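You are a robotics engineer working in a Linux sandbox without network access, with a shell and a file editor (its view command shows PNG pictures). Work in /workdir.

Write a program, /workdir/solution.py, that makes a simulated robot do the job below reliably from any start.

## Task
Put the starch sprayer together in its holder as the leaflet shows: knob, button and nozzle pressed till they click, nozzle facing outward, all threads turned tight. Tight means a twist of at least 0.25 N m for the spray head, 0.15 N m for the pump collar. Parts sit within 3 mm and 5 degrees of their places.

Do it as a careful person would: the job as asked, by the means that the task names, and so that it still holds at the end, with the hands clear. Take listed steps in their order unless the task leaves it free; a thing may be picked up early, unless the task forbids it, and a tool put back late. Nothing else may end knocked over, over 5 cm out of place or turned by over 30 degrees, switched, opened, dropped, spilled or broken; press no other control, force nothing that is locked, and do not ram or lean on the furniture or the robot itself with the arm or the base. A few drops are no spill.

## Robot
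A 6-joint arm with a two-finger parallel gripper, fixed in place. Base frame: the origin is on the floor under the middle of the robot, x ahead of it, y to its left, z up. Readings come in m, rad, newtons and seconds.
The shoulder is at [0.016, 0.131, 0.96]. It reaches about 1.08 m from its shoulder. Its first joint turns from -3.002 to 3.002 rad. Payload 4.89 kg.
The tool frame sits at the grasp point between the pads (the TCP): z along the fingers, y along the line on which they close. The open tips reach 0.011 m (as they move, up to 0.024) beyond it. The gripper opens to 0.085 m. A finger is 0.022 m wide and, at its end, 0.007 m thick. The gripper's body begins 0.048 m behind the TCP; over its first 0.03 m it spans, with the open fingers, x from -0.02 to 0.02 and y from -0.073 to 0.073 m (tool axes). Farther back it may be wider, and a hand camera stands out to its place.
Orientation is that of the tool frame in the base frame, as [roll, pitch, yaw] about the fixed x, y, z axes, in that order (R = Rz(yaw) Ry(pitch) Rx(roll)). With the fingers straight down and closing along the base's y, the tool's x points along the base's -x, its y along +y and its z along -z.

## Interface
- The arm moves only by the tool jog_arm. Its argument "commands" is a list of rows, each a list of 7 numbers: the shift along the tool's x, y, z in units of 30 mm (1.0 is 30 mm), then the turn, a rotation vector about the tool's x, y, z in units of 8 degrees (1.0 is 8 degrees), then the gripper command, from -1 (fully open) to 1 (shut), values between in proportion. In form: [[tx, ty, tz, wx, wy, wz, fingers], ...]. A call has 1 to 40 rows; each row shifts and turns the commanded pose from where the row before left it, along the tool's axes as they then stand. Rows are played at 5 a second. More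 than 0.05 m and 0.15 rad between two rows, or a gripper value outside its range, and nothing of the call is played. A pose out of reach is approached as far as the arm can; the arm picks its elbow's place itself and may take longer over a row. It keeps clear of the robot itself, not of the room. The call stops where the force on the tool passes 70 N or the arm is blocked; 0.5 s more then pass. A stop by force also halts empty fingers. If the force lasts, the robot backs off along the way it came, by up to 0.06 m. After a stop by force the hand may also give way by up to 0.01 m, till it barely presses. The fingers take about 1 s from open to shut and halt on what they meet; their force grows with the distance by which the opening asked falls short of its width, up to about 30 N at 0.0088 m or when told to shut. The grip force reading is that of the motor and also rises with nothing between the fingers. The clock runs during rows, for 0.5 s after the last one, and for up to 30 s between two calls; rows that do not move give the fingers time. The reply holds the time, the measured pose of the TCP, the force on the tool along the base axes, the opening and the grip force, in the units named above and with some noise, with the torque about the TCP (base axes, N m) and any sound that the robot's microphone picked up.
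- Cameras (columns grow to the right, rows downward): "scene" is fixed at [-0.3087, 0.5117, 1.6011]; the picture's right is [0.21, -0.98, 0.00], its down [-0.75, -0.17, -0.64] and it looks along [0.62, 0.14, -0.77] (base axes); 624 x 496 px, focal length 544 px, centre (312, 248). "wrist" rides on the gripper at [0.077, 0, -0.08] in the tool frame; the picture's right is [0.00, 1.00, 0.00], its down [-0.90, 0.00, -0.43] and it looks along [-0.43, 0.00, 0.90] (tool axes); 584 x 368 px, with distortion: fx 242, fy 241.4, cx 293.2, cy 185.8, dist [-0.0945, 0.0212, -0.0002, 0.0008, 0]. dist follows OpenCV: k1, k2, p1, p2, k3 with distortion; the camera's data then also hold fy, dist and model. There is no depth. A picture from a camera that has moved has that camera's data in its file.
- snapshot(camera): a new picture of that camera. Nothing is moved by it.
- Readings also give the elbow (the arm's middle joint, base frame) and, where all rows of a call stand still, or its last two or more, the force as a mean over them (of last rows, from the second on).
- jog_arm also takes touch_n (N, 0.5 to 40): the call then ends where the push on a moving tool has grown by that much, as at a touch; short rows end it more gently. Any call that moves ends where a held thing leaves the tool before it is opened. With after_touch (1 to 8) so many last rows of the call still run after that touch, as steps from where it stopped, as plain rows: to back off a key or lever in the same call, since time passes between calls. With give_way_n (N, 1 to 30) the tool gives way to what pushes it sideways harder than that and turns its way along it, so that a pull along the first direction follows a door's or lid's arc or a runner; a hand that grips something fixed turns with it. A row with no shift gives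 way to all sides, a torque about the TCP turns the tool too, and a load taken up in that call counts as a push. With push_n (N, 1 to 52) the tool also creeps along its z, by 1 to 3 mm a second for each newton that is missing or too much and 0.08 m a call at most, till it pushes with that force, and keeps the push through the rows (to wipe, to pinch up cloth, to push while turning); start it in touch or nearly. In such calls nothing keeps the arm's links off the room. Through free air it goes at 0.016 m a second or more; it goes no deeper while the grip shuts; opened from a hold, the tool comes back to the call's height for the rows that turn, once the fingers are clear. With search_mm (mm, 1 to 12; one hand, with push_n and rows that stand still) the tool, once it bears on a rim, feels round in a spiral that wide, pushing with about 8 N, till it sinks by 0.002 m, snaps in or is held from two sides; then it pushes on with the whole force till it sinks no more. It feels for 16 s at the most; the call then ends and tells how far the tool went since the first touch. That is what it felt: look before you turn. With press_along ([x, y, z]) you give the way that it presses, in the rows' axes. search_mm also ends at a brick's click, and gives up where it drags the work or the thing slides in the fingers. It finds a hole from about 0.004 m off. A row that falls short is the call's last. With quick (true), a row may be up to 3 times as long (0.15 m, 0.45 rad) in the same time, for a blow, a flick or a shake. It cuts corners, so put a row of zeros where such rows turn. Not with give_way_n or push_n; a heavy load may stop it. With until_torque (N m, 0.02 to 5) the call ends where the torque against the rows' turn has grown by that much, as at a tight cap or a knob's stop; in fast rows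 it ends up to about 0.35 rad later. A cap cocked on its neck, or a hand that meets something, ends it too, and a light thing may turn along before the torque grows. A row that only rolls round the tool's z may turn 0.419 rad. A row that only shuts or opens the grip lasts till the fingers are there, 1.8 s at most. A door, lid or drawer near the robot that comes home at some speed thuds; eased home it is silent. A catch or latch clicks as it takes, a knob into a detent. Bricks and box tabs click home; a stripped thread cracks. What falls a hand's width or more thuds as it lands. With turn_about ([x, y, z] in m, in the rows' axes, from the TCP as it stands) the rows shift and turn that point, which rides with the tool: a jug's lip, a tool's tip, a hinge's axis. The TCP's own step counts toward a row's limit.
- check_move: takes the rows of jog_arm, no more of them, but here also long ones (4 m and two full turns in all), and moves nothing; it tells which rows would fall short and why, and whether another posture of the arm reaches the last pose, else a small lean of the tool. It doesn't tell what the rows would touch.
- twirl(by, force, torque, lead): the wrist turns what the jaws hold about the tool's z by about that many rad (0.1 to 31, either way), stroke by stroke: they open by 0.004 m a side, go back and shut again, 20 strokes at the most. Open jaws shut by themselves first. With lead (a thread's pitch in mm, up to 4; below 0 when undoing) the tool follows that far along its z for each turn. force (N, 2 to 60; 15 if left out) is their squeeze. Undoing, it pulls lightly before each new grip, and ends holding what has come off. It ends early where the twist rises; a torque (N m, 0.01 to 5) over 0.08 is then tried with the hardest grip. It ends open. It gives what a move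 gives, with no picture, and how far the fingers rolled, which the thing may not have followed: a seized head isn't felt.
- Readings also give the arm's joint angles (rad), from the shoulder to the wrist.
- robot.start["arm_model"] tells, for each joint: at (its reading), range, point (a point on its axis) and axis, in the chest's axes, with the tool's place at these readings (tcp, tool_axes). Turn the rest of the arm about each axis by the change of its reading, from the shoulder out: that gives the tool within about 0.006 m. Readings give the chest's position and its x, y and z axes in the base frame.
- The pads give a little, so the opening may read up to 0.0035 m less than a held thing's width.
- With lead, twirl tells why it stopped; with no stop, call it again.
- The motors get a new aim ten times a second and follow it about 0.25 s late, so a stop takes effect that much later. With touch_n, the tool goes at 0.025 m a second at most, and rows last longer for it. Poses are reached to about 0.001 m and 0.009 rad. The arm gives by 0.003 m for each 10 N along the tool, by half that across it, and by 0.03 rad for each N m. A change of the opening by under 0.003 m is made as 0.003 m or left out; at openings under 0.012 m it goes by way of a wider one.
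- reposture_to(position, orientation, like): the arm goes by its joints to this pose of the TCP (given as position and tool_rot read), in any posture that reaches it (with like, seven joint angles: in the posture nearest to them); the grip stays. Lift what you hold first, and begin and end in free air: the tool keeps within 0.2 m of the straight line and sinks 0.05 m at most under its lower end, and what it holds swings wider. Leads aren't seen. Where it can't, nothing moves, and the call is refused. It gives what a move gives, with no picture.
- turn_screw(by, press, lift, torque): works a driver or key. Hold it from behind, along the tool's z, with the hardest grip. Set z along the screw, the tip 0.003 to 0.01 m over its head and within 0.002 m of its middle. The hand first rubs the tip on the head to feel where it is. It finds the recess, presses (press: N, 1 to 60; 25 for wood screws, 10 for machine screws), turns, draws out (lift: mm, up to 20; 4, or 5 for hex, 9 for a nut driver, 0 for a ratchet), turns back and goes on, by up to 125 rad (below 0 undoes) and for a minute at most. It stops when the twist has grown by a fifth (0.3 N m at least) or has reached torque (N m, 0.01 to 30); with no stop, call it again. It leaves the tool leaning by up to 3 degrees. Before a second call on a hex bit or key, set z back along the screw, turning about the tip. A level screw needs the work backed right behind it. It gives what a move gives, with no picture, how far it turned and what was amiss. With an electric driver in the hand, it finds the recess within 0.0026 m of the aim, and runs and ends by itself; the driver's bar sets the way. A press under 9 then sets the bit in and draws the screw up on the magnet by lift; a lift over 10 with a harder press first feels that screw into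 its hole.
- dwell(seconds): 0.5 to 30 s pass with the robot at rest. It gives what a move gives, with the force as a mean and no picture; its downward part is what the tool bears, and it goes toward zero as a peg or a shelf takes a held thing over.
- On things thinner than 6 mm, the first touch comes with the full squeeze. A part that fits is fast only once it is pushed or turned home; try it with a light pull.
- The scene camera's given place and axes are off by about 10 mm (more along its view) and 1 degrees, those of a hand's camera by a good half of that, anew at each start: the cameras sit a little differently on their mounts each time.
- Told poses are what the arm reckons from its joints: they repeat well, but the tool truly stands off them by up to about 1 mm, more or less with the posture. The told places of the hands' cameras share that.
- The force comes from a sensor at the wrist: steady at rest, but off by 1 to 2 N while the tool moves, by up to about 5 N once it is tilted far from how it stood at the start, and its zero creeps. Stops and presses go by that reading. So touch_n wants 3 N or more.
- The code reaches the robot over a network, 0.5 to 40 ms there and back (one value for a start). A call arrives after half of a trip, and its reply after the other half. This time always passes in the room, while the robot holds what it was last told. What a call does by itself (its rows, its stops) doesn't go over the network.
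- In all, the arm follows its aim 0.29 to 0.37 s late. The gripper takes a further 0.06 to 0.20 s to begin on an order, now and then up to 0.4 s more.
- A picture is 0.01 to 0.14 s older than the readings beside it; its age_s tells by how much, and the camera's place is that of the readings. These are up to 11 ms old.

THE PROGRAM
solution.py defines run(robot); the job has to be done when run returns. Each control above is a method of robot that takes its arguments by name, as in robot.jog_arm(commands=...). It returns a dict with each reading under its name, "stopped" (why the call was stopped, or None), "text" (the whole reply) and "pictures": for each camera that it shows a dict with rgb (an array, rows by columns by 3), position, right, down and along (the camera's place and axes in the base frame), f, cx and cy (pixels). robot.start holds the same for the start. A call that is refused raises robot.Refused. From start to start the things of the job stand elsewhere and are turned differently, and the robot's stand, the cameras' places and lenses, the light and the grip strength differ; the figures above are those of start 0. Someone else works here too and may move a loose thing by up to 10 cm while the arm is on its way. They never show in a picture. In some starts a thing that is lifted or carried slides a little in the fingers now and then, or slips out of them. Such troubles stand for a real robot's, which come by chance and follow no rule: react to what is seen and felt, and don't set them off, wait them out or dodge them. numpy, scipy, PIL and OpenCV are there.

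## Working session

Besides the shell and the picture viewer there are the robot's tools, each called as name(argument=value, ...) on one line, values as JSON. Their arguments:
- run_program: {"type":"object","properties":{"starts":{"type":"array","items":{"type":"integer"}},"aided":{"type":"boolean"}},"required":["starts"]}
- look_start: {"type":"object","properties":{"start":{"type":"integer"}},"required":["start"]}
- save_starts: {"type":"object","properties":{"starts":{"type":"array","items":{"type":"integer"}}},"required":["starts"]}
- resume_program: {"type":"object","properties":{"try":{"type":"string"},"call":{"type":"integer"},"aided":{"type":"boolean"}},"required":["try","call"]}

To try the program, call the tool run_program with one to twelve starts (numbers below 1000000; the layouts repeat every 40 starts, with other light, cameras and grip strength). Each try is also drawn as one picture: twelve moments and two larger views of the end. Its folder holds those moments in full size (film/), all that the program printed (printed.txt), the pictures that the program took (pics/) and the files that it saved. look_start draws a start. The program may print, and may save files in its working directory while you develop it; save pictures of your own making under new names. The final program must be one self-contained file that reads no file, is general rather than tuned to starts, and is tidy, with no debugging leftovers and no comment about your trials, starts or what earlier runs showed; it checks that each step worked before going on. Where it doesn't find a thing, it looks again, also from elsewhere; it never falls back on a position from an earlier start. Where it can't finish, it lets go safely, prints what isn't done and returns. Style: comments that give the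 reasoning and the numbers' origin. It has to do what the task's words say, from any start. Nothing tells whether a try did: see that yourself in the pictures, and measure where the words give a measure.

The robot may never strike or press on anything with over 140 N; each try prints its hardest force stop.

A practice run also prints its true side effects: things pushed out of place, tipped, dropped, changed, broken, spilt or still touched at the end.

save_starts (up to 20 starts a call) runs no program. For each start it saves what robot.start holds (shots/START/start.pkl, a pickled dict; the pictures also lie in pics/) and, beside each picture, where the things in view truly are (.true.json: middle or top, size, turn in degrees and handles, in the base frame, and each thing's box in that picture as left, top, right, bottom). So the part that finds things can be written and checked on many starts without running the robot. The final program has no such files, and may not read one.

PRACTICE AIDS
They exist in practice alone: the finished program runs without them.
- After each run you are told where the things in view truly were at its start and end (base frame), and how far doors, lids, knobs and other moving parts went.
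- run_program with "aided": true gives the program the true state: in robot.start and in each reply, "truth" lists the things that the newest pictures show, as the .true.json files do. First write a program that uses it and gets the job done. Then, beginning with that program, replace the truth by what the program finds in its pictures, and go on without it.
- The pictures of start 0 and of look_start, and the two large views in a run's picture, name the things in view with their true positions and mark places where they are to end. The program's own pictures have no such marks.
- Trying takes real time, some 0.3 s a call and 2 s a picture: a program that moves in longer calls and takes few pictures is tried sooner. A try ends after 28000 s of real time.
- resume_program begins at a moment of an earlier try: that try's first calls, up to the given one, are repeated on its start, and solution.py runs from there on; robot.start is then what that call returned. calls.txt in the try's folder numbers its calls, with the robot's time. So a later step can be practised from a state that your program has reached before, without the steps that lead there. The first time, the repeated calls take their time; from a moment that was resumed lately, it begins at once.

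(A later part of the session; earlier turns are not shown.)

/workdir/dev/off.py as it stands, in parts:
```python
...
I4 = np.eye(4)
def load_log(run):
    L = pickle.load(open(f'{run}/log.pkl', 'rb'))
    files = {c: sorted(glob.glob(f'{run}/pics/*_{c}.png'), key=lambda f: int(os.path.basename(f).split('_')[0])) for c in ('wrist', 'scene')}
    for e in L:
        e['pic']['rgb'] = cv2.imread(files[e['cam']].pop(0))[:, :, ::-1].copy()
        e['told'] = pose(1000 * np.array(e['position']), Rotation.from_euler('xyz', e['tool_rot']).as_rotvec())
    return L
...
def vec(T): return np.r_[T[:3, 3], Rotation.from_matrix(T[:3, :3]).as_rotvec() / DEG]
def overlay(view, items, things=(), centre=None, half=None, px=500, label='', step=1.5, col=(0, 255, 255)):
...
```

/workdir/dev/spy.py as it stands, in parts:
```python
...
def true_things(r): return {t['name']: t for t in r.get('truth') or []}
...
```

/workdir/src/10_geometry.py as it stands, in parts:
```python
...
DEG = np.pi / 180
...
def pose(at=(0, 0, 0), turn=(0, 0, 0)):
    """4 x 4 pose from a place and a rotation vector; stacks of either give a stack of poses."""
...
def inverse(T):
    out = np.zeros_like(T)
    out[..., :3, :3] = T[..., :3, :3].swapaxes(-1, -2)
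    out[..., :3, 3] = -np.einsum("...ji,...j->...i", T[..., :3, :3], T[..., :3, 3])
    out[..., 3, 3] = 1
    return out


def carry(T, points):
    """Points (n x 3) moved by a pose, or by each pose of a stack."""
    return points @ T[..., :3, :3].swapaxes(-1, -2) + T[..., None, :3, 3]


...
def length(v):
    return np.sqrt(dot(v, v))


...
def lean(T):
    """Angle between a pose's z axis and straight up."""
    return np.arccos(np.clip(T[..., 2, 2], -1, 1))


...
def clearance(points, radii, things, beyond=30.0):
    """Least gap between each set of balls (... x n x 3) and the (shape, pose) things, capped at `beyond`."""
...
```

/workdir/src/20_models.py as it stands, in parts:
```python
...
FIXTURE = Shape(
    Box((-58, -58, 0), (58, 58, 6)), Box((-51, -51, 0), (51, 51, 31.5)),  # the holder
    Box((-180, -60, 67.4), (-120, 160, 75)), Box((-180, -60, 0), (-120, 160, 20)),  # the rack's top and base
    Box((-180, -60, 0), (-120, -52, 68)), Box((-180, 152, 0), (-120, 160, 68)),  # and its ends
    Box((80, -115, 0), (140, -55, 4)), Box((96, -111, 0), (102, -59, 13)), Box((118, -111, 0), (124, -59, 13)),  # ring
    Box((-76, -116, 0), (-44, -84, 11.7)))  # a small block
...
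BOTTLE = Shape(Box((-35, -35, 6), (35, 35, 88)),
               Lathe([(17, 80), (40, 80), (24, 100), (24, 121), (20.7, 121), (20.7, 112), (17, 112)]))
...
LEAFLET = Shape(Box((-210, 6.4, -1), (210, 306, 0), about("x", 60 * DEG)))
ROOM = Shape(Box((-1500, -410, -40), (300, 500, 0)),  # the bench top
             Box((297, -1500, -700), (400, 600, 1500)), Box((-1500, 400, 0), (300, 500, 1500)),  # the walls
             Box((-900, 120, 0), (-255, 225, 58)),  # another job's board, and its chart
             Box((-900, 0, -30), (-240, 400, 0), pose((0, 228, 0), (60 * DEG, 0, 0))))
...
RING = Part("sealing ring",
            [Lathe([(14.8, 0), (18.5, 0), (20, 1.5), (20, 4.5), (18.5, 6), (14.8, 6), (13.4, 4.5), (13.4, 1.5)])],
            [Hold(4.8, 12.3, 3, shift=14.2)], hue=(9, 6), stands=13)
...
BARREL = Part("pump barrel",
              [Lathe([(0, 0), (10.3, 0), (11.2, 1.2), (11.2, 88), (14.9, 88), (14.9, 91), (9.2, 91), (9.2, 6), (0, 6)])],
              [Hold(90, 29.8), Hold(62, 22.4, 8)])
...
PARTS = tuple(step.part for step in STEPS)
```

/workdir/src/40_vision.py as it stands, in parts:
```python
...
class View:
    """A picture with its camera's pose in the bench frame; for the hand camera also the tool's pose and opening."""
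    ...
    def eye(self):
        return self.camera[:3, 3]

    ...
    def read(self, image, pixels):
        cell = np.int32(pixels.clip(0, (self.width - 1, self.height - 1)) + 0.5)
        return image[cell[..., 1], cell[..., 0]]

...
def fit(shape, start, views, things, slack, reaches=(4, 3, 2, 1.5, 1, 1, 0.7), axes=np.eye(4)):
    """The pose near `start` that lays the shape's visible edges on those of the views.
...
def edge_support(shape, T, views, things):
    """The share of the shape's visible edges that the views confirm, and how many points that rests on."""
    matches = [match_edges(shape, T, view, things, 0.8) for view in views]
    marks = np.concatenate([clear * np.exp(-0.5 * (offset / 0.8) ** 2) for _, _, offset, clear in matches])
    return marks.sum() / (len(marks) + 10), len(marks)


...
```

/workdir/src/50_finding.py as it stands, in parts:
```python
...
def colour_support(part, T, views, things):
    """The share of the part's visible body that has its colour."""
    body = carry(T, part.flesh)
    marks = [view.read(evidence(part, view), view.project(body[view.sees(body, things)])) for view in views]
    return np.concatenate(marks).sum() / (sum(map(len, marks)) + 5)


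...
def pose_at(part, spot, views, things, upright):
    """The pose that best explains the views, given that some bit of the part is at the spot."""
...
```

```bash
cd /workdir; sed 's/  */ /g' runs/019_start46/dev.txt | cut -c1-190 | tail -50; echo ------; sed 's/  */ /g' runs/019_start49/dev.txt | cut -c1-190 | tail -50
```

```text
[375 582s cpu54] inspect TROUBLE the pump barrel is not where it was thought to be
[375 582s cpu54] recover
[375 582s cpu58] stock 9 barrel:(array([ -88., -251., 10.]), 87) plunger:(array([-150., 120., 6.]), 0) collar:(array([ 101., -182., 0.]), 0) knob:(array([138., 3., 0.]), 0) button:(array([ -
[390 602s cpu59] inspect TROUBLE the pump barrel is not where it was thought to be
[390 602s cpu59] recover
[390 602s cpu63] stock 12 barrel:(array([ -88., -251., 12.]), 88) plunger:(array([-150., 120., 6.]), 0) collar:(array([ 101., -182., 0.]), 0) knob:(array([138., 3., 0.]), 0) button:(array([ 
[405 621s cpu64] inspect TROUBLE the pump barrel is not where it was thought to be
[405 621s cpu64] recover
[405 621s cpu69] stock 15 barrel:(array([115., -5., 6.]), 73) plunger:(array([-150., 120., 6.]), 0) collar:(array([ 101., -182., 0.]), 0) knob:(array([138., 3., 0.]), 0) button:(array([ -15.
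[421 647s cpu71] inspect TROUBLE the pump barrel is not where it was thought to be
[421 647s cpu71] recover
[421 647s cpu76] stock 18 barrel:(array([-141., 246., 7.]), 46) plunger:(array([-150., 120., 6.]), 0) collar:(array([ 101., -182., 0.]), 0) knob:(array([138., 3., 0.]), 0) button:(array([ -1
[437 671s cpu78] inspect pump barrel -114.7 246.2 82.1 -112.1 115.0 -47.3 q 0.21 | minus truth [-17.1 443.5 32. ] tilt 145/88 yaw -95/-178
[437 671s cpu78] restage
[437 671s cpu83] pick pump barrel tilt 52 cost 17.4 open 40 w 22
[440 682s cpu83] pick TROUBLE the arm stopped: stopped in row 2: the force on the tool passed its limit at 70 N (the readings are from after the stop); the commanded pose is now the measured
[440 682s cpu83] restage TROUBLE the arm stopped: stopped in row 2: the force on the tool passed its limit at 70 N (the readings are from after the stop); the commanded pose is now the measu
[440 682s cpu83] recover
[440 682s cpu84] stock 21 barrel:(array([-115., 246., 82.]), 145) plunger:(array([-150., 120., 6.]), 0) collar:(array([ 101., -182., 0.]), 0) knob:(array([138., 3., 0.]), 0) button:(array([ 
[451 696s cpu85] inspect TROUBLE the pump barrel is not where it was thought to be
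[451 696s cpu85] recover
[472 734s cpu102] stock 29 barrel:(array([120., -5., 5.]), 77) plunger:(array([-150., 120., 6.]), 0) collar:(array([ 101., -182., 0.]), 0) knob:(array([138., 3., 0.]), 0) button:(array([ -15
[487 765s cpu104] inspect TROUBLE the pump barrel is not where it was thought to be
[487 765s cpu104] recover
[487 765s cpu113] stock 32 barrel:(array([ -84., -253., 14.]), 90) plunger:(array([-150., 120., 6.]), 0) collar:(array([ 101., -182., 0.]), 0) knob:(array([138., 3., 0.]), 0) button:(array([
[503 793s cpu115] inspect pump barrel -86.3 -252.5 12.4 -84.2 26.9 2.7 q 0.25 | minus truth [-0. -0.7 0.8] tilt 88/88 yaw -15/-178
[503 793s cpu116] pick pump barrel tilt 28 cost 10.5 open 48 w 30
[509 803s cpu117] pick TROUBLE the pump barrel is not under the hand as expected
[509 803s cpu117] recover
[529 828s cpu119] stock 6 barrel:(array([ -86., -253., 12.]), 88) plunger:(array([-150., 120., 6.]), 0) collar:(array([ 101., -182., 0.]), 0) knob:(array([138., 3., 0.]), 0) button:(array([ 
[539 841s cpu119] inspect TROUBLE the pump barrel is not where it was thought to be
[539 841s cpu119] recover
[539 841s cpu124] stock 8 barrel:(array([ -88., -251., 10.]), 87) plunger:(array([-150., 120., 6.]), 0) collar:(array([ 101., -182., 0.]), 0) knob:(array([138., 3., 0.]), 0) button:(array([ 
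[555 863s cpu125] inspect TROUBLE the pump barrel is not where it was thought to be
[555 863s cpu125] recover
[555 863s cpu129] stock 11 barrel:(array([ -88., -251., 11.]), 87) plunger:(array([-150., 120., 6.]), 0) collar:(array([ 101., -182., 0.]), 0) knob:(array([138., 3., 0.]), 0) button:(array([
[570 885s cpu131] inspect TROUBLE the pump barrel is not where it was thought to be
[570 885s cpu131] recover
[570 885s cpu136] stock 14 barrel:(array([-149., 263., 24.]), 46) plunger:(array([-150., 120., 6.]), 0) collar:(array([ 101., -182., 0.]), 0) knob:(array([138., 3., 0.]), 0) button:(array([ 
[587 918s cpu138] inspect TROUBLE the pump barrel is not where it was thought to be
[587 918s cpu138] recover
[587 918s cpu144] stock 17 barrel:(array([ -61., -163., 15.]), 92) plunger:(array([-150., 120., 6.]), 0) collar:(array([ 101., -182., 0.]), 0) knob:(array([138., 3., 0.]), 0) button:(array([
[603 943s cpu145] inspect TROUBLE the pump barrel is not where it was thought to be
[603 943s cpu145] recover
[603 943s cpu153] stock 20 barrel:(array([-121., 238., 71.]), 131) plunger:(array([-150., 120., 6.]), 0) collar:(array([ 101., -182., 0.]), 0) knob:(array([138., 3., 0.]), 0) button:(array([
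[620 973s cpu154] inspect TROUBLE the pump barrel is not where it was thought to be
[620 973s cpu154] recover
[620 973s cpu162] stock 23 barrel:(array([-110., 250., 3.]), 18) plunger:(array([-150., 120., 6.]), 0) collar:(array([ 101., -182., 0.]), 0) knob:(array([138., 3., 0.]), 0) button:(array([ -
[636 997s cpu164] inspect TROUBLE the pump barrel is not where it was thought to be
[636 997s cpu164] recover
------
[197 343s cpu32] stock 6 barrel:(array([ 27., 125., 90.]), 179) plunger:(array([226., 233., 15.]), 75) collar:(array([-58., 107., 0.]), 0) knob:(array([ 64., -190., -0.]), 0) button:(array([
[213 369s cpu33] inspect pump barrel 27.3 124.9 90.1 -178.2 20.8 0.3 q 0.28 | minus truth [ 0.1 -0.5 0.5] tilt 179/0 yaw -13/-53
[213 369s cpu33] restage
[213 369s cpu38] pick pump barrel tilt 50 cost 9.1 open 40 w 22
[222 388s cpu39] approach True [ 0. 0.1 -0.3] F [ 0. 2.6 -1.1]
[225 392s cpu39] held 22.5
[225 392s cpu39] put_down
[231 403s cpu40] grip change [-0. -0. -0.] [ 0.1 -1.4 0.1] | minus truth [-0.9 0.3 3.3] tilt 89/89 yaw 94/-88
[234 408s cpu40] approach False [-0.1 -0.3 1. ] F [-0.1 -2.1 -0.1] part [ -14.5 -270. 15. ]
[252 430s cpu41] inspect TROUBLE the pump barrel is not where it was thought to be
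[252 430s cpu41] recover
[272 456s cpu46] stock 9 barrel:(array([-104., -270., 12.]), 88) plunger:(array([226., 233., 15.]), 75) collar:(array([-58., 107., 0.]), 0) knob:(array([ 64., -190., -0.]), 0) button:(array(
[287 480s cpu48] inspect TROUBLE the pump barrel is not where it was thought to be
[287 480s cpu48] recover
[287 480s cpu52] stock 12 barrel:(array([-104., -270., 11.]), 88) plunger:(array([226., 233., 15.]), 75) collar:(array([-58., 107., 0.]), 0) knob:(array([ 64., -190., -0.]), 0) button:(array
[302 503s cpu54] inspect TROUBLE the pump barrel is not where it was thought to be
[302 503s cpu54] recover
[302 503s cpu59] stock 15 barrel:(array([-104., -270., 12.]), 88) plunger:(array([226., 233., 15.]), 75) collar:(array([-58., 107., 0.]), 0) knob:(array([ 64., -190., -0.]), 0) button:(array
[317 526s cpu60] inspect TROUBLE the pump barrel is not where it was thought to be
[317 526s cpu60] recover
[317 526s cpu65] stock 18 barrel:(array([-104., -270., 12.]), 88) plunger:(array([226., 233., 15.]), 75) collar:(array([-58., 107., 0.]), 0) knob:(array([ 64., -190., -0.]), 0) button:(array
[333 554s cpu66] inspect TROUBLE the pump barrel is not where it was thought to be
[333 554s cpu66] recover
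[333 554s cpu72] stock 21 barrel:(array([141., 229., 16.]), 93) plunger:(array([226., 233., 15.]), 75) collar:(array([-58., 107., 0.]), 0) knob:(array([ 64., -190., -0.]), 0) button:(array([
[350 581s cpu73] inspect TROUBLE the pump barrel is not where it was thought to be
[350 581s cpu73] recover
[350 581s cpu85] stock 24 barrel:(array([-104., -270., 11.]), 88) plunger:(array([ -9., -280., 6.]), 90) collar:(array([-58., 107., 0.]), 0) knob:(array([ 64., -190., -0.]), 0) button:(array
[366 617s cpu86] inspect TROUBLE the pump barrel is not where it was thought to be
[366 617s cpu86] recover
[366 617s cpu98] stock 27 barrel:(array([ 61., 283., 74.]), 138) plunger:LOST collar:(array([-58., 107., 0.]), 0) knob:(array([ 64., -190., -0.]), 0) button:(array([-50., 176., -0.]), 0) noz
[383 652s cpu100] inspect TROUBLE the pump barrel is not where it was thought to be
[383 652s cpu100] recover
[383 652s cpu114] stock 30 barrel:(array([-104., -270., 11.]), 88) plunger:(array([ -8., -280., 6.]), 90) collar:(array([-58., 107., 0.]), 0) knob:(array([ 64., -190., -0.]), 0) button:(arra
[399 688s cpu115] inspect TROUBLE the pump barrel is not where it was thought to be
[399 688s cpu115] recover
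[399 688s cpu130] stock 33 barrel:(array([-104., -270., 11.]), 88) plunger:LOST collar:(array([-58., 107., 0.]), 0) knob:(array([ 64., -190., -0.]), 0) button:(array([-50., 176., -0.]), 0) n
[414 726s cpu131] inspect TROUBLE the pump barrel is not where it was thought to be
[414 726s cpu131] recover
[414 726s cpu146] stock 36 barrel:(array([-104., -270., 11.]), 88) plunger:LOST collar:(array([-58., 107., 0.]), 0) knob:(array([ 64., -190., -0.]), 0) button:(array([-50., 176., -0.]), 0) n
[429 758s cpu147] inspect TROUBLE the pump barrel is not where it was thought to be
[429 758s cpu147] recover
[429 758s cpu164] stock 39 barrel:(array([-104., -270., 11.]), 88) plunger:LOST collar:(array([-58., 107., 0.]), 0) knob:(array([ 64., -190., -0.]), 0) button:(array([-50., 176., -0.]), 0) n
[445 798s cpu165] inspect TROUBLE the pump barrel is not where it was thought to be
[445 798s cpu165] recover
[445 798s cpu181] stock 42 barrel:(array([-164., 74., 39.]), 100) plunger:(array([-17., 216., 14.]), 93) collar:(array([-58., 107., 0.]), 0) knob:(array([ 64., -190., -0.]), 0) button:(array
[461 839s cpu183] inspect TROUBLE the pump barrel is not where it was thought to be
[461 839s cpu183] recover
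[476 884s cpu214] stock 49 barrel:(array([ 62., 231., 4.]), 19) plunger:(array([-126., -25., 54.]), 97) collar:(array([-58., 107., 0.]), 0) knob:(array([ 64., -190., -0.]), 0) button:(array(
[493 922s cpu218] inspect TROUBLE the pump barrel is not where it was thought to be
[493 922s cpu218] recover
```

```bash
cd /workdir; cat > tmp/c0.py <<'E'
exec(open('/workdir/dev/off.py').read())
for run in ('runs/019_start46','runs/019_start49'):
    L = load_log(run)
    for i,e in enumerate(L):
        if 'camera' in e: print(run[-2:], i, e['n'], e['tag'], e['held'])
E
python tmp/c0.py | awk '{printf "%s; ", $0} END {print ""}' | fold -w 4000
```

```text
46 2 5 find_the_bench  None; 46 12 36  None; 46 13 39  None; 46 14 44 inspect dip tube None; 46 15 49 inspect dip tube None; 46 16 54 pick dip tube None; 46 23 87 inspect dip tube None; 46 24 92 inspect dip tube None; 46 25 97 inspect dip tube None; 46 26 103 pick dip tube None; 46 27 114 check_grip  dip tube; 46 28 125 inspect dip tube None; 46 29 130 inspect dip tube None; 46 30 135 inspect dip tube None; 46 31 140 pick dip tube None; 46 32 149 check_grip  dip tube; 46 33 160 inspect dip tube None; 46 34 163 inspect dip tube None; 46 35 168 inspect sealing ring None; 46 36 173 inspect sealing ring None; 46 37 179 pick sealing ring None; 46 38 188 check_grip  sealing ring; 46 39 199 inspect sealing ring None; 46 40 202 inspect sealing ring None; 46 41 207 inspect spray head None; 46 42 212 inspect spray head None; 46 43 218 pick spray head None; 46 50 250 inspect spray head None; 46 51 255 inspect spray head None; 46 52 260 inspect spray head None; 46 53 266 pick spray head None; 46 54 275 check_grip  spray head; 46 55 287 inspect spray head None; 46 56 290 inspect spray head None; 46 57 301 inspect spray head None; 46 58 304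 inspect spray head None; 46 59 309 inspect pump barrel None; 46 60 314 inspect pump barrel None; 46 61 320 pick pump barrel None; 46 62 330 check_grip  pump barrel; 46 63 335 check_grip  pump barrel; 46 70 365 inspect pump barrel None; 46 71 370 inspect pump barrel None; 46 72 375 inspect pump barrel None; 46 73 380 inspect pump barrel None; 46 74 385 inspect pump barrel None; 46 75 390 inspect pump barrel None; 46 76 395 inspect pump barrel None; 46 77 400 inspect pump barrel None; 46 78 405 inspect pump barrel None; 46 79 411 inspect pump barrel None; 46 80 416 inspect pump barrel None; 46 81 421 inspect pump barrel None; 46 82 427 inspect pump barrel None; 46 83 432 inspect pump barrel None; 46 84 437 inspect pump barrel None; 46 85 446 inspect pump barrel None; 46 86 451 inspect pump barrel None; 46 93 477 inspect pump barrel None; 46 94 482 inspect pump barrel None; 46 95 487 inspect pump barrel None; 46 96 493 inspect pump barrel None; 46 97 498 inspect pump barrel None; 46 98 503 inspect pump barrel None; 46 99 509 pick pump barrel None; 46 106 534 inspect pump barrel None; 46 107 539 inspect pump barrel None; 46 108 545 inspect pump barrel None; 46 109 550 inspect pump barrel None; 46 110 555 inspect pump barrel None; 46 111 560 inspect pump barrel None; 46 112 565 inspect pump barrel None; 46 113 570 inspect pump barrel None; 46 114 577 inspect pump barrel None; 46 115 582 inspect pump barrel None; 46 116 587 inspect pump barrel None; 46 117 593 inspect pump barrel None; 46 118 598 inspect pump barrel None; 46 119 603 inspect pump barrel None; 46 120 609 inspect pump barrel None; 46 121 615 inspect pump barrel None; 46 122 620 inspect pump barrel None; 46 123 626 inspect pump barrel None; 46 124 631 inspect pump barrel None; 46 125 636 inspect pump barrel None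; 49 2 5 find_the_bench  None; 49 12 36  None; 49 13 39  None; 49 14 44 inspect dip tube None; 49 15 49 inspect dip tube None; 49 16 54 pick dip tube None; 49 17 63 check_grip  dip tube; 49 18 86 inspect dip tube None; 49 19 90 inspect dip tube None; 49 20 96 inspect sealing ring None; 49 21 101 inspect sealing ring None; 49 22 107 pick sealing ring None; 49 23 116 check_grip  sealing ring; 49 24 127 inspect sealing ring None; 49 25 130 inspect sealing ring None; 49 26 135 inspect spray head None; 49 27 140 inspect spray head None; 49 28 146 pick spray head None; 49 29 155 check_grip  spray head; 49 30 168 inspect spray head None; 49 31 171 inspect spray head None; 49 32 184 inspect spray head None; 49 33 187 inspect spray head None; 49 34 192 inspect pump barrel None; 49 35 197 inspect pump barrel None; 49 36 203 inspect pump barrel None; 49 37 208 inspect pump barrel None; 49 38 213 inspect pump barrel None; 49 39 220 pick pump barrel None; 49 40 231 check_grip  pump barrel; 49 41 242 inspect pump barrel None; 49 42 247 inspect pump barre
l None; 49 43 252 inspect pump barrel None; 49 50 277 inspect pump barrel None; 49 51 282 inspect pump barrel None; 49 52 287 inspect pump barrel None; 49 53 292 inspect pump barrel None; 49 54 297 inspect pump barrel None; 49 55 302 inspect pump barrel None; 49 56 307 inspect pump barrel None; 49 57 312 inspect pump barrel None; 49 58 317 inspect pump barrel None; 49 59 323 inspect pump barrel None; 49 60 328 inspect pump barrel None; 49 61 333 inspect pump barrel None; 49 62 340 inspect pump barrel None; 49 63 345 inspect pump barrel None; 49 64 350 inspect pump barrel None; 49 65 356 inspect pump barrel None; 49 66 361 inspect pump barrel None; 49 67 366 inspect pump barrel None; 49 68 373 inspect pump barrel None; 49 69 378 inspect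 pump barrel None; 49 70 383 inspect pump barrel None; 49 71 389 inspect pump barrel None; 49 72 394 inspect pump barrel None; 49 73 399 inspect pump barrel None; 49 74 404 inspect pump barrel None; 49 75 409 inspect pump barrel None; 49 76 414 inspect pump barrel None; 49 77 419 inspect pump barrel None; 49 78 424 inspect pump barrel None; 49 79 429 inspect pump barrel None; 49 80 435 inspect pump barrel None; 49 81 440 inspect pump barrel None; 49 82 445 inspect pump barrel None; 49 83 451 inspect pump barrel None; 49 84 456 inspect pump barrel None; 49 85 461 inspect pump barrel None; 49 90 481 inspect pump barrel None; 49 91 487 inspect pump barrel None; 49 92 493 inspect pump barrel None; 
```

```bash
cd /workdir; export OMP_NUM_THREADS=1 OPENBLAS_NUM_THREADS=1; cat >> dev/off.py <<'E'
def lv(e):
    return View(e['pic'], e['camera'], e['tool'], 1000 * e['opening'], e['gain'])
BYNAME = {p.name: p for p in PARTS}
def lplaces(e):
    out = {}
    for k, T in e['places'].items(): out[BYNAME[k] if k in BYNAME else [FIXTURE, BOTTLE, ROOM, LEAFLET][k]] = T
    return out
def lbench(e): return e['told'] @ inverse(e['tool'])
def ltruth(e, part):
    t = true_things(e).get(part.name)
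    return t and (carry(inverse(lbench(e)), 1000 * np.array([t['centre']]))[0], t['tilt'], t['yaw'], t)
E
cat > tmp/c1.py <<'E'
exec(open('/workdir/dev/off.py').read())
ims=[]
L = load_log('runs/019_start49')
for i in (34,35,36,37):
    e=L[i]; v=lv(e); P=lplaces(e); c,tilt,yaw,t=ltruth(e,BARREL); print(t)
    T=pose((c[0],c[1],0)); things=[(s,X) for s,X in P.items() if s is not BARREL]
    T=fit(BARREL,T,[lv(L[k]) for k in (34,35,36,37,38)],things,(3,3,.01,.01,.01,.01))
    print(vec(T), edge_support(BARREL,T,[v],things), colour_support(BARREL,T,[v],things))
    ims.append(overlay(v,[],centre=c,half=65,px=450,label=str(i)))
    ims.append(overlay(v,[(BARREL,T)],things,centre=c,half=65,px=450,step=3))
cv2.imwrite('tmp/c1.png',np.vstack([np.hstack(ims[0::2]),np.hstack(ims[1::2])]))
E
python tmp/c1.py
```

```text
{'name': 'pump barrel', 'centre': [0.273, 0.836, 0.785], 'size': [0.03, 0.03, 0.091], 'yaw': -53.0, 'tilt': 0, 'foot_top_z': [0.74, 0.831]}
[ 27.31 125.74   0.    -0.    -0.    -0.  ] (np.float64(0.6292344764146245), 120) 0.19841059
{'name': 'pump barrel', 'centre': [0.273, 0.836, 0.785], 'size': [0.03, 0.03, 0.091], 'yaw': -53.0, 'tilt': 0, 'foot_top_z': [0.74, 0.831]}
[ 27.31 125.74   0.    -0.    -0.    -0.  ] (np.float64(0.5463942607685276), 114) 0.20755361
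{'name': 'pump barrel', 'centre': [0.273, 0.836, 0.785], 'size': [0.03, 0.03, 0.091], 'yaw': -53.0, 'tilt': 0, 'foot_top_z': [0.74, 0.831]}
[ 27.31 125.74   0.    -0.    -0.    -0.  ] (np.float64(0.5549323800425418), 110) 0.19398579
{'name': 'pump barrel', 'centre': [0.273, 0.836, 0.785], 'size': [0.03, 0.03, 0.091], 'yaw': -53.0, 'tilt': 0, 'foot_top_z': [0.74, 0.831]}
[ 27.31 125.74   0.    -0.    -0.    -0.  ] (np.float64(0.7517896113275071), 115) 0.36813125
```

View /workdir/tmp/c1.png

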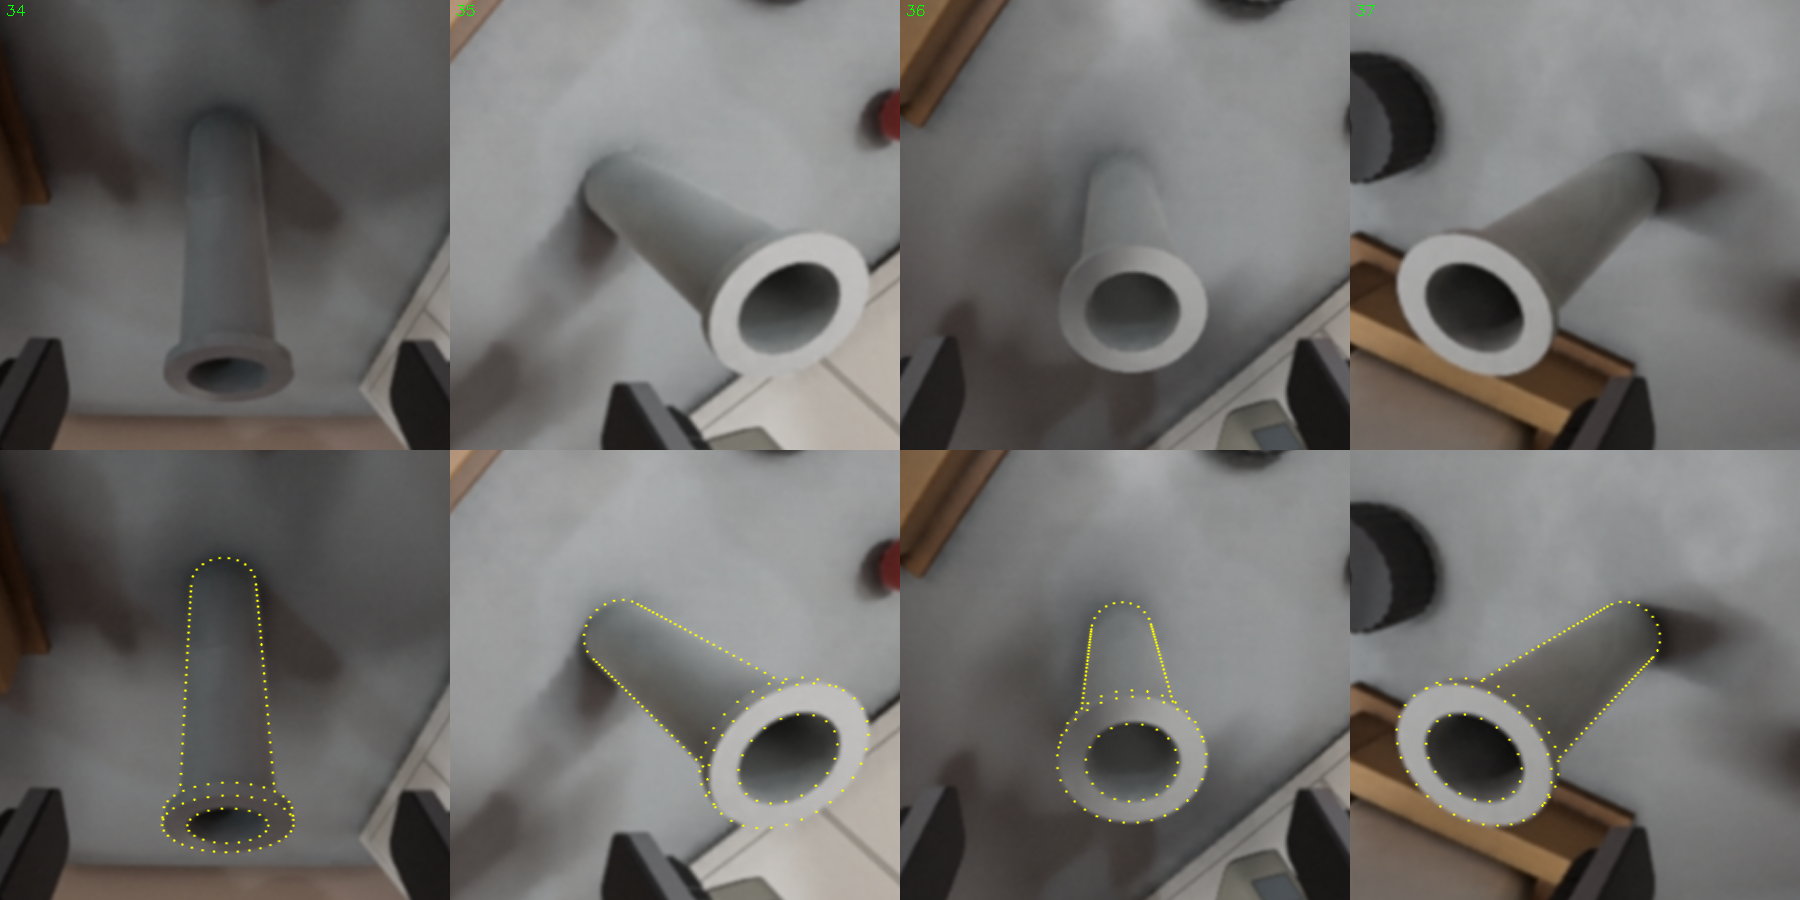

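```bash
cd /workdir; export OMP_NUM_THREADS=1 OPENBLAS_NUM_THREADS=1; cat > tmp/c2.py <<'E'
exec(open('/workdir/dev/off.py').read())
def groups(L, name):
    out=[]; cur=[]; 
    for i,e in enumerate(L):
        ok = 'camera' in e and e['tag']=='inspect '+name
        same = ok and cur and np.allclose(L[cur[-1]]['places'].get(name, I4), e['places'].get(name, I4)) and len(cur)<3
        if cur and not same: out.append(cur); cur=[]
        if ok: cur.append(i)
    return out+[cur]*bool(cur)
for run in ('runs/019_start46','runs/019_start49'):
    L = load_log(run)
    for g in groups(L,'pump barrel'):
        V=[lv(L[k]) for k in g]; P=lplaces(L[g[0]]); things=[(s,X) for s,X in P.items() if s is not BARREL]
        T0=P[BARREL]; tr=[ltruth(L[k],BARREL) for k in g]; tr=[t for t in tr if t]
        other=pose_at(BARREL, carry(T0,BARREL.middle[None])[0], V, things, False)
        ends = pose(BARREL.middle) @ pose(turn=np.pi * np.eye(4, 3)) @ pose(-BARREL.middle)
        s=''
        for T in (T0, T0@ends[0], other, other@ends[0]):
            T=fit(BARREL,T,V,things,(3,3,3,8,8,8)); es,n=edge_support(BARREL,T,V,things)
            err=length(carry(T,BARREL.middle[None])[0]-tr[0][0]) if tr else 999
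            gap=clearance(carry(T,BARREL.skin)[None],0,things)[0]
            s+=' | e%.2f c%.2f n%d err%.0f t%.0f g%.0f'%(es,colour_support(BARREL,T,V,things),n,err,lean(T)/DEG,gap)
        print(g[0],len(g),tr[0][1] if tr else '-',s)
E
python tmp/c2.py
```

```text
59 2 0  | e0.65 c0.42 n181 err1 t1 g0 | e0.50 c0.44 n119 err1 t180 g-1 | e0.56 c0.42 n195 err1 t178 g-0 | e0.66 c0.40 n180 err1 t1 g0
70 3 88  | e0.57 c0.29 n321 err1 t88 g1 | e0.38 c0.34 n325 err1 t92 g-3 | e0.57 c0.27 n322 err1 t88 g1 | e0.38 c0.33 n342 err1 t92 g-3
73 3 88  | e0.53 c0.29 n340 err1 t88 g0 | e0.38 c0.39 n320 err1 t92 g-4 | e0.53 c0.29 n337 err1 t87 g-0 | e0.36 c0.33 n315 err1 t93 g-4
76 3 88  | e0.56 c0.26 n336 err1 t87 g-0 | e0.39 c0.30 n318 err1 t91 g-4 | e0.56 c0.30 n336 err1 t87 g0 | e0.38 c0.35 n317 err1 t91 g-3
79 3 88  | e0.19 c0.26 n225 err244 t71 g-14 | e0.15 c0.17 n256 err244 t109 g-11 | e0.28 c0.22 n266 err249 t87 g-3 | e0.16 c0.14 n276 err249 t92 g-3
82 3 88  | e0.10 c0.34 n352 err427 t46 g-1 | e0.12 c0.34 n324 err427 t135 g-4 | e0.21 c0.57 n348 err435 t43 g0 | e0.18 c0.31 n330 err435 t138 g-2
85 2 88  | e0.09 c0.19 n85 err445 t145 g-1 | e0.13 c0.15 n138 err445 t37 g-0 | e0.07 c0.12 n125 err403 t84 g-0 | e0.13 c0.14 n134 err404 t95 g-0
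93 3 88  | e0.24 c0.21 n168 err251 t79 g-16 | e0.20 c0.19 n207 err250 t106 g-16 | e0.21 c0.18 n278 err260 t86 g2 | e0.16 c0.19 n226 err261 t95 g-3
96 3 88  | e0.52 c0.45 n338 err1 t88 g0 | e0.30 c0.44 n335 err1 t92 g-2 | e0.57 c0.44 n335 err1 t87 g-0 | e0.36 c0.40 n333 err1 t93 g-4
106 2 88  | e0.58 c0.31 n203 err1 t88 g-1 | e0.38 c0.26 n232 err1 t92 g-3 | e0.56 c0.28 n201 err1 t89 g-1 | e0.38 c0.24 n229 err1 t92 g-3
108 3 88  | e0.58 c0.30 n339 err1 t87 g-0 | e0.40 c0.30 n324 err1 t93 g-5 | e0.39 c0.30 n326 err1 t92 g-4 | e0.59 c0.29 n338 err1 t87 g-0
111 3 88  | e0.60 c0.32 n341 err1 t87 g-1 | e0.39 c0.29 n335 err1 t93 g-3 | e0.59 c0.31 n343 err1 t87 g-1 | e0.40 c0.31 n333 err1 t92 g-3
114 3 88  | e0.16 c0.38 n299 err447 t45 g8 | e0.24 c0.31 n296 err447 t135 g7 | e0.20 c0.51 n299 err440 t33 g1 | e0.22 c0.41 n256 err441 t148 g-3
117 3 88  | e0.36 c0.32 n342 err2 t93 g-4 | e0.53 c0.28 n324 err1 t88 g-0 | e0.29 c0.36 n343 err5 t91 g-2 | e0.47 c0.21 n315 err3 t87 g0
120 3 88  | e0.19 c0.34 n217 err477 t128 g-0 | e0.16 c0.27 n280 err479 t51 g-0 | e0.40 c0.51 n173 err474 t17 g-0 | e0.48 c0.45 n168 err474 t162 g-1
123 3 88  | e0.30 c0.48 n197 err475 t19 g-1 | e0.30 c0.24 n205 err475 t165 g-1 | e0.38 c0.52 n214 err472 t21 g-0 | e0.45 c0.41 n192 err472 t159 g-2
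34 2 0  | e0.64 c0.23 n234 err2 t0 g0 | e0.48 c0.41 n194 err1 t179 g-1 | e0.49 c0.39 n194 err1 t179 g-1 | e0.66 c0.21 n234 err1 t0 g-0
36 3 0  | e0.52 c0.45 n290 err1 t180 g-1 | e0.68 c0.29 n344 err1 t0 g-0 | e0.52 c0.44 n291 err1 t179 g-1 | e0.68 c0.32 n346 err1 t0 g-0
41 3 88  | e0.37 c0.33 n328 err1 t92 g-4 | e0.61 c0.26 n349 err1 t88 g-1 | e0.38 c0.39 n343 err1 t92 g-4 | e0.61 c0.29 n350 err1 t88 g-1
50 3 88  | e0.55 c0.32 n353 err1 t88 g-1 | e0.36 c0.32 n335 err1 t92 g-3 | e0.55 c0.33 n352 err1 t88 g-1 | e0.37 c0.33 n333 err1 t92 g-3
53 3 88  | e0.52 c0.28 n333 err1 t89 g-1 | e0.34 c0.18 n331 err1 t92 g-4 | e0.52 c0.24 n333 err2 t89 g-1 | e0.35 c0.20 n331 err1 t92 g-3
56 3 88  | e0.52 c0.24 n310 err2 t88 g-1 | e0.37 c0.19 n322 err1 t92 g-4 | e0.29 c0.30 n327 err6 t93 g-1 | e0.38 c0.18 n307 err6 t88 g3
59 3 88  | e0.53 c0.29 n356 err1 t88 g-0 | e0.38 c0.36 n328 err1 t92 g-4 | e0.28 c0.42 n344 err5 t85 g-1 | e0.39 c0.24 n360 err4 t88 g-1
62 3 88  | e0.46 c0.31 n151 err558 t93 g-5 | e0.40 c0.26 n155 err557 t88 g-3 | e0.09 c0.09 n299 err525 t83 g-0 | e0.09 c0.08 n193 err526 t95 g-3
65 3 88  | e0.59 c0.26 n291 err1 t88 g-4 | e0.37 c0.19 n300 err1 t93 g-4 | e0.59 c0.26 n290 err1 t88 g-4 | e0.36 c0.22 n302 err2 t93 g-4
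68 3 88  | e0.17 c0.44 n131 err537 t140 g-4 | e0.24 c0.57 n56 err538 t40 g-1 | e0.06 c0.13 n219 err499 t85 g-0 | e0.06 c0.26 n142 err499 t96 g1
71 3 88  | e0.54 c0.28 n290 err1 t88 g-4 | e0.39 c0.24 n290 err1 t91 g-5 | e0.54 c0.29 n291 err1 t88 g-4 | e0.36 c0.22 n301 err3 t90 g-5
74 3 88  | e0.55 c0.26 n341 err1 t88 g-1 | e0.38 c0.28 n310 err1 t92 g-4 | e0.55 c0.29 n341 err1 t88 g-1 | e0.38 c0.29 n308 err1 t92 g-4
77 3 88  | e0.54 c0.21 n310 err1 t88 g-0 | e0.36 c0.24 n327 err1 t92 g-3 | e0.54 c0.26 n311 err1 t88 g-0 | e0.37 c0.22 n325 err2 t92 g-3
80 3 88  | e0.54 c0.22 n357 err1 t88 g-1 | e0.37 c0.36 n329 err1 t92 g-4 | e0.28 c0.41 n344 err5 t86 g-0 | e0.35 c0.24 n331 err5 t92 g-2
83 3 88  | e0.22 c0.07 n330 err405 t99 g-1 | e0.20 c0.17 n292 err404 t83 g1 | e0.21 c0.20 n275 err413 t101 g-2 | e0.25 c0.07 n277 err413 t81 g-4
90 3 88  | e0.23 c0.53 n263 err532 t18 g-0 | e0.24 c0.47 n194 err532 t160 g-1 | e0.23 c0.50 n229 err533 t22 g-0 | e0.22 c0.52 n189 err533 t157 g-2
```

```bash
cd /workdir; sed 's/  */ /g' runs/019_start46/dev.txt | grep -v stock | head -62 | cut -c1-170; grep "grip change" runs/019_start49/dev.txt | sed 's/  */ /g'
```

```text
[5 10s cpu3] bench 633.1 291.7 740.0 0.0 0.0 -44.9
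[32 43s cpu9] calibrated 639.2 294.1 740.1 0.0 0.0 -45.0 mount -3.8 1.8 7.1 -0.3 0.1 0.3 leaflet 85.1 202.9 0.0 -0.0 0.0 -0.9 gain [1.12 0.94 0.92]
[39 59s cpu15] bottle 0.0 0.2 0.3 -0.1 -0.1 0.0 true [ 0.64217512 0.46266683 62.8780194 ]
[49 69s cpu16] inspect dip tube -180.7 -171.3 -0.0 -0.0 -0.0 -159.9 q 0.34 | minus truth [-1. -0. 0.6] tilt 0/0 yaw -160/-57
[49 69s cpu16] pick dip tube tilt 0 cost 4.3 open 58 w 40
[56 78s cpu16] approach True [-0.3 0.3 0.4] F [ 0.2 -0.1 0.4]
[59 82s cpu16] held 38.8
[59 82s cpu16] insert
[63 91s cpu16] insert TROUBLE the dip tube left the fingers
[63 91s cpu16] recover
[97 137s cpu21] inspect dip tube -18.9 85.4 13.0 -20.9 85.1 35.1 q 0.44 | minus truth [ 0.2 -0.3 0.9] tilt 86/86 yaw 98/-59
[97 137s cpu23] restage
[97 137s cpu24] pick dip tube tilt 26 cost 8.0 open 42 w 31
[105 152s cpu24] approach True [-0.2 -0.2 -0.1] F [1.4 1.8 1.5]
[108 156s cpu24] held 30.8
[108 156s cpu24] put_down
[114 166s cpu25] grip change [-0.2 0.1 1.2] [ 0. -2.3 -0.1] | minus truth [ 0.3 0.1 -0.6] tilt 2/0 yaw 120/165
[117 170s cpu25] approach True [-0.2 -0.1 0.5] F [0.1 0.6 1.9] part [ 20. -330.1 -0.5]
[135 193s cpu27] inspect dip tube 18.9 -328.1 -0.0 -0.0 0.0 -59.8 q 0.38 | minus truth [-0.7 0.3 0.6] tilt 0/0 yaw -60/165
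[135 193s cpu27] pick dip tube tilt 0 cost 4.5 open 58 w 40
[142 205s cpu27] approach True [ 0. 0.4 -0.5] F [0.6 0.1 0.5]
[145 209s cpu27] held 39.6
[145 209s cpu27] insert
[149 214s cpu28] grip change [ 0. -0.2 0.7] [ 0.4 0.1 -0. ] | minus truth [-0.8 -0.3 -0.1] tilt 1/0 yaw 30/-165
[154 225s cpu28] approach True [-0.4 1.4 1.5] F [ 0.4 -0.1 -0.2] part [-0.4 2. 25.8]
[163 235s cpu28] bottle 0.4 0.9 0.6 -0.1 -0.1 0.0 true [ 0.64217512 0.46266683 62.8780194 ]
[163 235s cpu28] inspect dip tube 1.3 0.0 12.2 -0.7 -0.9 -0.0 q 0.43 | minus truth [-0.2 0.2 0.8] tilt 1/0 yaw -0/-166
[173 245s cpu29] inspect sealing ring 108.5 -79.1 13.0 -0.0 0.0 -66.4 q 0.56 | minus truth [ 0.4 -0.3 0.1] tilt 0/0 yaw -66/1
[173 245s cpu29] pick sealing ring tilt 0 cost 5.7 open 23 w 12
[181 260s cpu30] approach True [-0. 0.4 0.6] F [0.1 0.1 0. ]
[184 264s cpu30] held 11.2
[184 264s cpu30] insert
[188 267s cpu30] grip change [ 0. 0.1 -0.8] [ 0. -1.1 0. ] | minus truth [-0.6 0.1 0.8] tilt 1/0 yaw 15/17
[193 272s cpu30] approach True [-0.3 -0. -0.5] F [0.4 0.2 0.2] part [ -0. 1. 119.6]
[202 283s cpu30] bottle 0.1 0.4 0.2 -0.1 -0.1 0.0 true [ 0.64217512 0.46266683 62.8780194 ]
[202 283s cpu30] inspect sealing ring -0.9 1.0 115.6 -1.6 2.1 0.0 q 0.63 | minus truth [-0.7 -0.1 1.8] tilt 3/0 yaw -0/21
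[212 294s cpu33] inspect spray head 114.0 126.8 0.0 -0.0 -0.0 134.6 q 0.52 | minus truth [-0.2 0.9 0.1] tilt 0/0 yaw 135/135
[212 294s cpu33] pick spray head tilt 0 cost 2.9 open 50 w 32
[220 308s cpu33] approach True [ 0.3 -0.7 -0.1] F [-0.2 0.8 0.2]
[223 312s cpu33] held 31.2
[223 312s cpu33] insert
[226 319s cpu33] insert TROUBLE the spray head left the fingers
[226 319s cpu33] recover
[260 365s cpu41] inspect spray head 131.7 131.1 0.0 -0.0 -0.0 -78.8 q 0.29 | minus truth [-2.3 11. 0.1] tilt 0/0 yaw -79/107
[260 365s cpu41] pick spray head tilt 0 cost 2.7 open 50 w 32
[268 377s cpu41] approach True [-0.1 0. -0.3] F [ 0.3 0.8 -0.2]
[271 382s cpu41] held 30.8
[271 382s cpu41] insert
[275 387s cpu42] grip change [-0.5 0.1 0.1] [-0. -0.3 0.1] | minus truth [-12.2 -2.1 -0.4] tilt 0/0 yaw 5/-168
[280 393s cpu42] approach False [-0.2 -0.1 1. ] F [0.3 0.8 0.2] part [ -0.6 0.5 110.2]
[290 403s cpu42] bottle 0.1 0.4 0.2 -0.1 -0.1 0.0 true [ 0.64217512 0.46266683 62.8780194 ]
[290 403s cpu42] inspect spray head -0.8 0.4 110.6 0.2 0.9 3.6 q 0.30 | minus truth [-12.2 -1.8 0.8] tilt 1/0 yaw 4/-169
[290 403s cpu42] screw
[294 410s cpu42] approach True [0.1 0.1 0.2] F [ 0.3 0.7 -0.1]
 twirl the twist at the wrist rose to the torque asked for 12.863 7 None [-0.03 0.1 -0.03]
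[304 482s cpu43] bottle 0.1 0.4 0.2 -0.1 -0.1 0.0 true [ 0.64217512 0.46266683 62.8780194 ]
[304 482s cpu44] inspect spray head -0.7 -0.1 102.5 0.2 0.3 4.2 q 0.26 | minus truth [-11.7 -0.3 0.7] tilt 0/0 yaw 4/178
[314 494s cpu45] inspect pump barrel -266.9 -24.5 91.1 67.1 -166.8 -3.1 q 0.25 | minus truth [-0.3 -0.4 0.8] tilt 178/0 yaw -136/38
[314 494s cpu45] restage
[314 494s cpu49] pick pump barrel tilt 48 cost 8.9 open 40 w 22
[322 512s cpu49] approach True [-0.5 0.1 0.1] F [-1.2 0.2 0.2]
[325 516s cpu49] held 22.4
[63 99s cpu21] grip change [-0.7 -0.2 0.5] [-0.4 -0.2 -0. ] | minus truth [-0.7 -0.3 -0.1] tilt 0/1 yaw -15/168
[116 186s cpu23] grip change [-0.5 0.2 1.1] [ 0.3 -0.6 0. ] | minus truth [ 1. -0.1 -0.4] tilt 0/1 yaw 15/16
[155 233s cpu26] grip change [-0. 0.1 -0.1] [-0. -0.5 -0.2] | minus truth [-0.1 0.5 1.3] tilt 0/0 yaw 5/6
[231 403s cpu40] grip change [-0. -0. -0.] [ 0.1 -1.4 0.1] | minus truth [-0.9 0.3 3.3] tilt 89/89 yaw 94/-88
```

```bash
cd /workdir; export OMP_NUM_THREADS=1 OPENBLAS_NUM_THREADS=1; cat > tmp/c3.py <<'E'
exec(open('/workdir/dev/off.py').read())
ims=[]
for run,idx in (('runs/019_start46',(32,38,54,62,63)),('runs/019_start49',(40,))):
    L = load_log(run)
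    for i in idx:
        e=L[i]; v=lv(e); part=BYNAME[e['held']]; T=e['tool']@e['grip']
        ims.append(overlay(v,[(part,T)],[],px=584,step=3,label='%d %.2f'%(i,edge_support(part,T,[v],[])[0])))
cv2.imwrite('tmp/c1.png',np.vstack([np.hstack(ims[:3]),np.hstack(ims[3:])]))
E
python tmp/c3.py
```

```text
(no output)
```

View /workdir/tmp/c1.png

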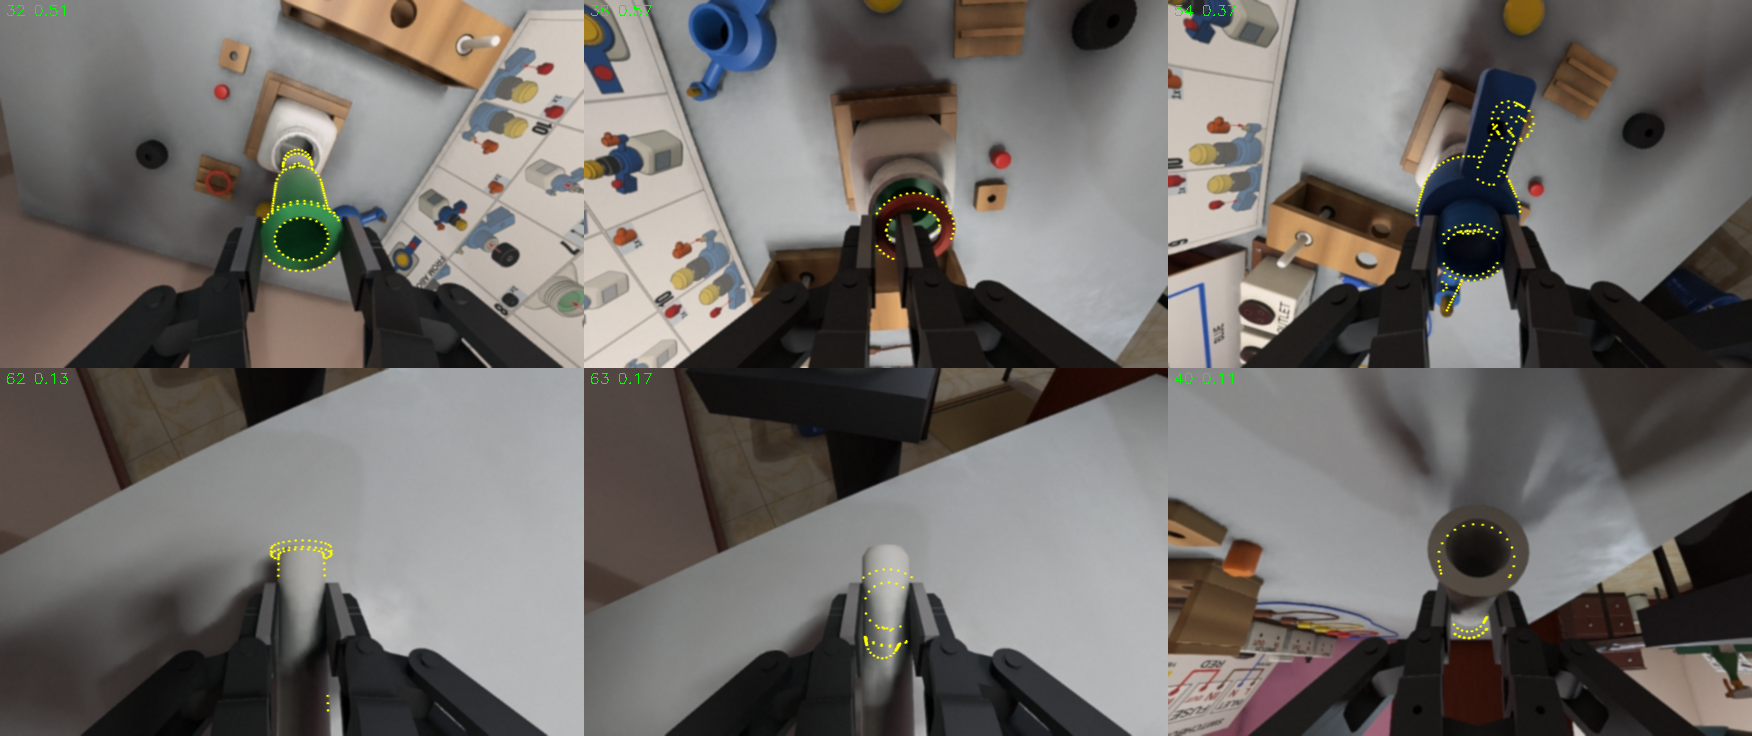

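```bash
cd /workdir; export OMP_NUM_THREADS=1 OPENBLAS_NUM_THREADS=1; cat > tmp/c4.py <<'E'
exec(open('/workdir/dev/off.py').read())
ims=[];im2=[]
for run,idx in (('runs/019_start46',(39,40)),('runs/019_start49',(24,25))):
    L = load_log(run)
    for i in idx:
        e=L[i]; v=lv(e); P=lplaces(e); B=P[BOTTLE]; T=B@pose((0,0,114)); things=[(s,X) for s,X in P.items() if s is not RING]
        print(ltruth(e,RING)[:2])
        ims.append(overlay(v,[],centre=(0,0,117),half=32,px=450,label=str(i)))
        im2.append(overlay(v,[(RING,T)],things,centre=(0,0,117),half=32,px=450,step=3,label='%d %.2f'%(i,edge_support(RING,T,[v],things)[0])))
cv2.imwrite('tmp/c1.png',np.vstack([np.hstack(ims),np.hstack(im2)]))
E
python tmp/c4.py
```

```text
(array([ -0.06,   1.17, 116.88]), 0)
(array([ -0.06,   1.17, 116.88]), 0)
(array([ -0.94,  -0.15, 116.1 ]), 0)
(array([ -0.94,  -0.15, 116.1 ]), 0)
```

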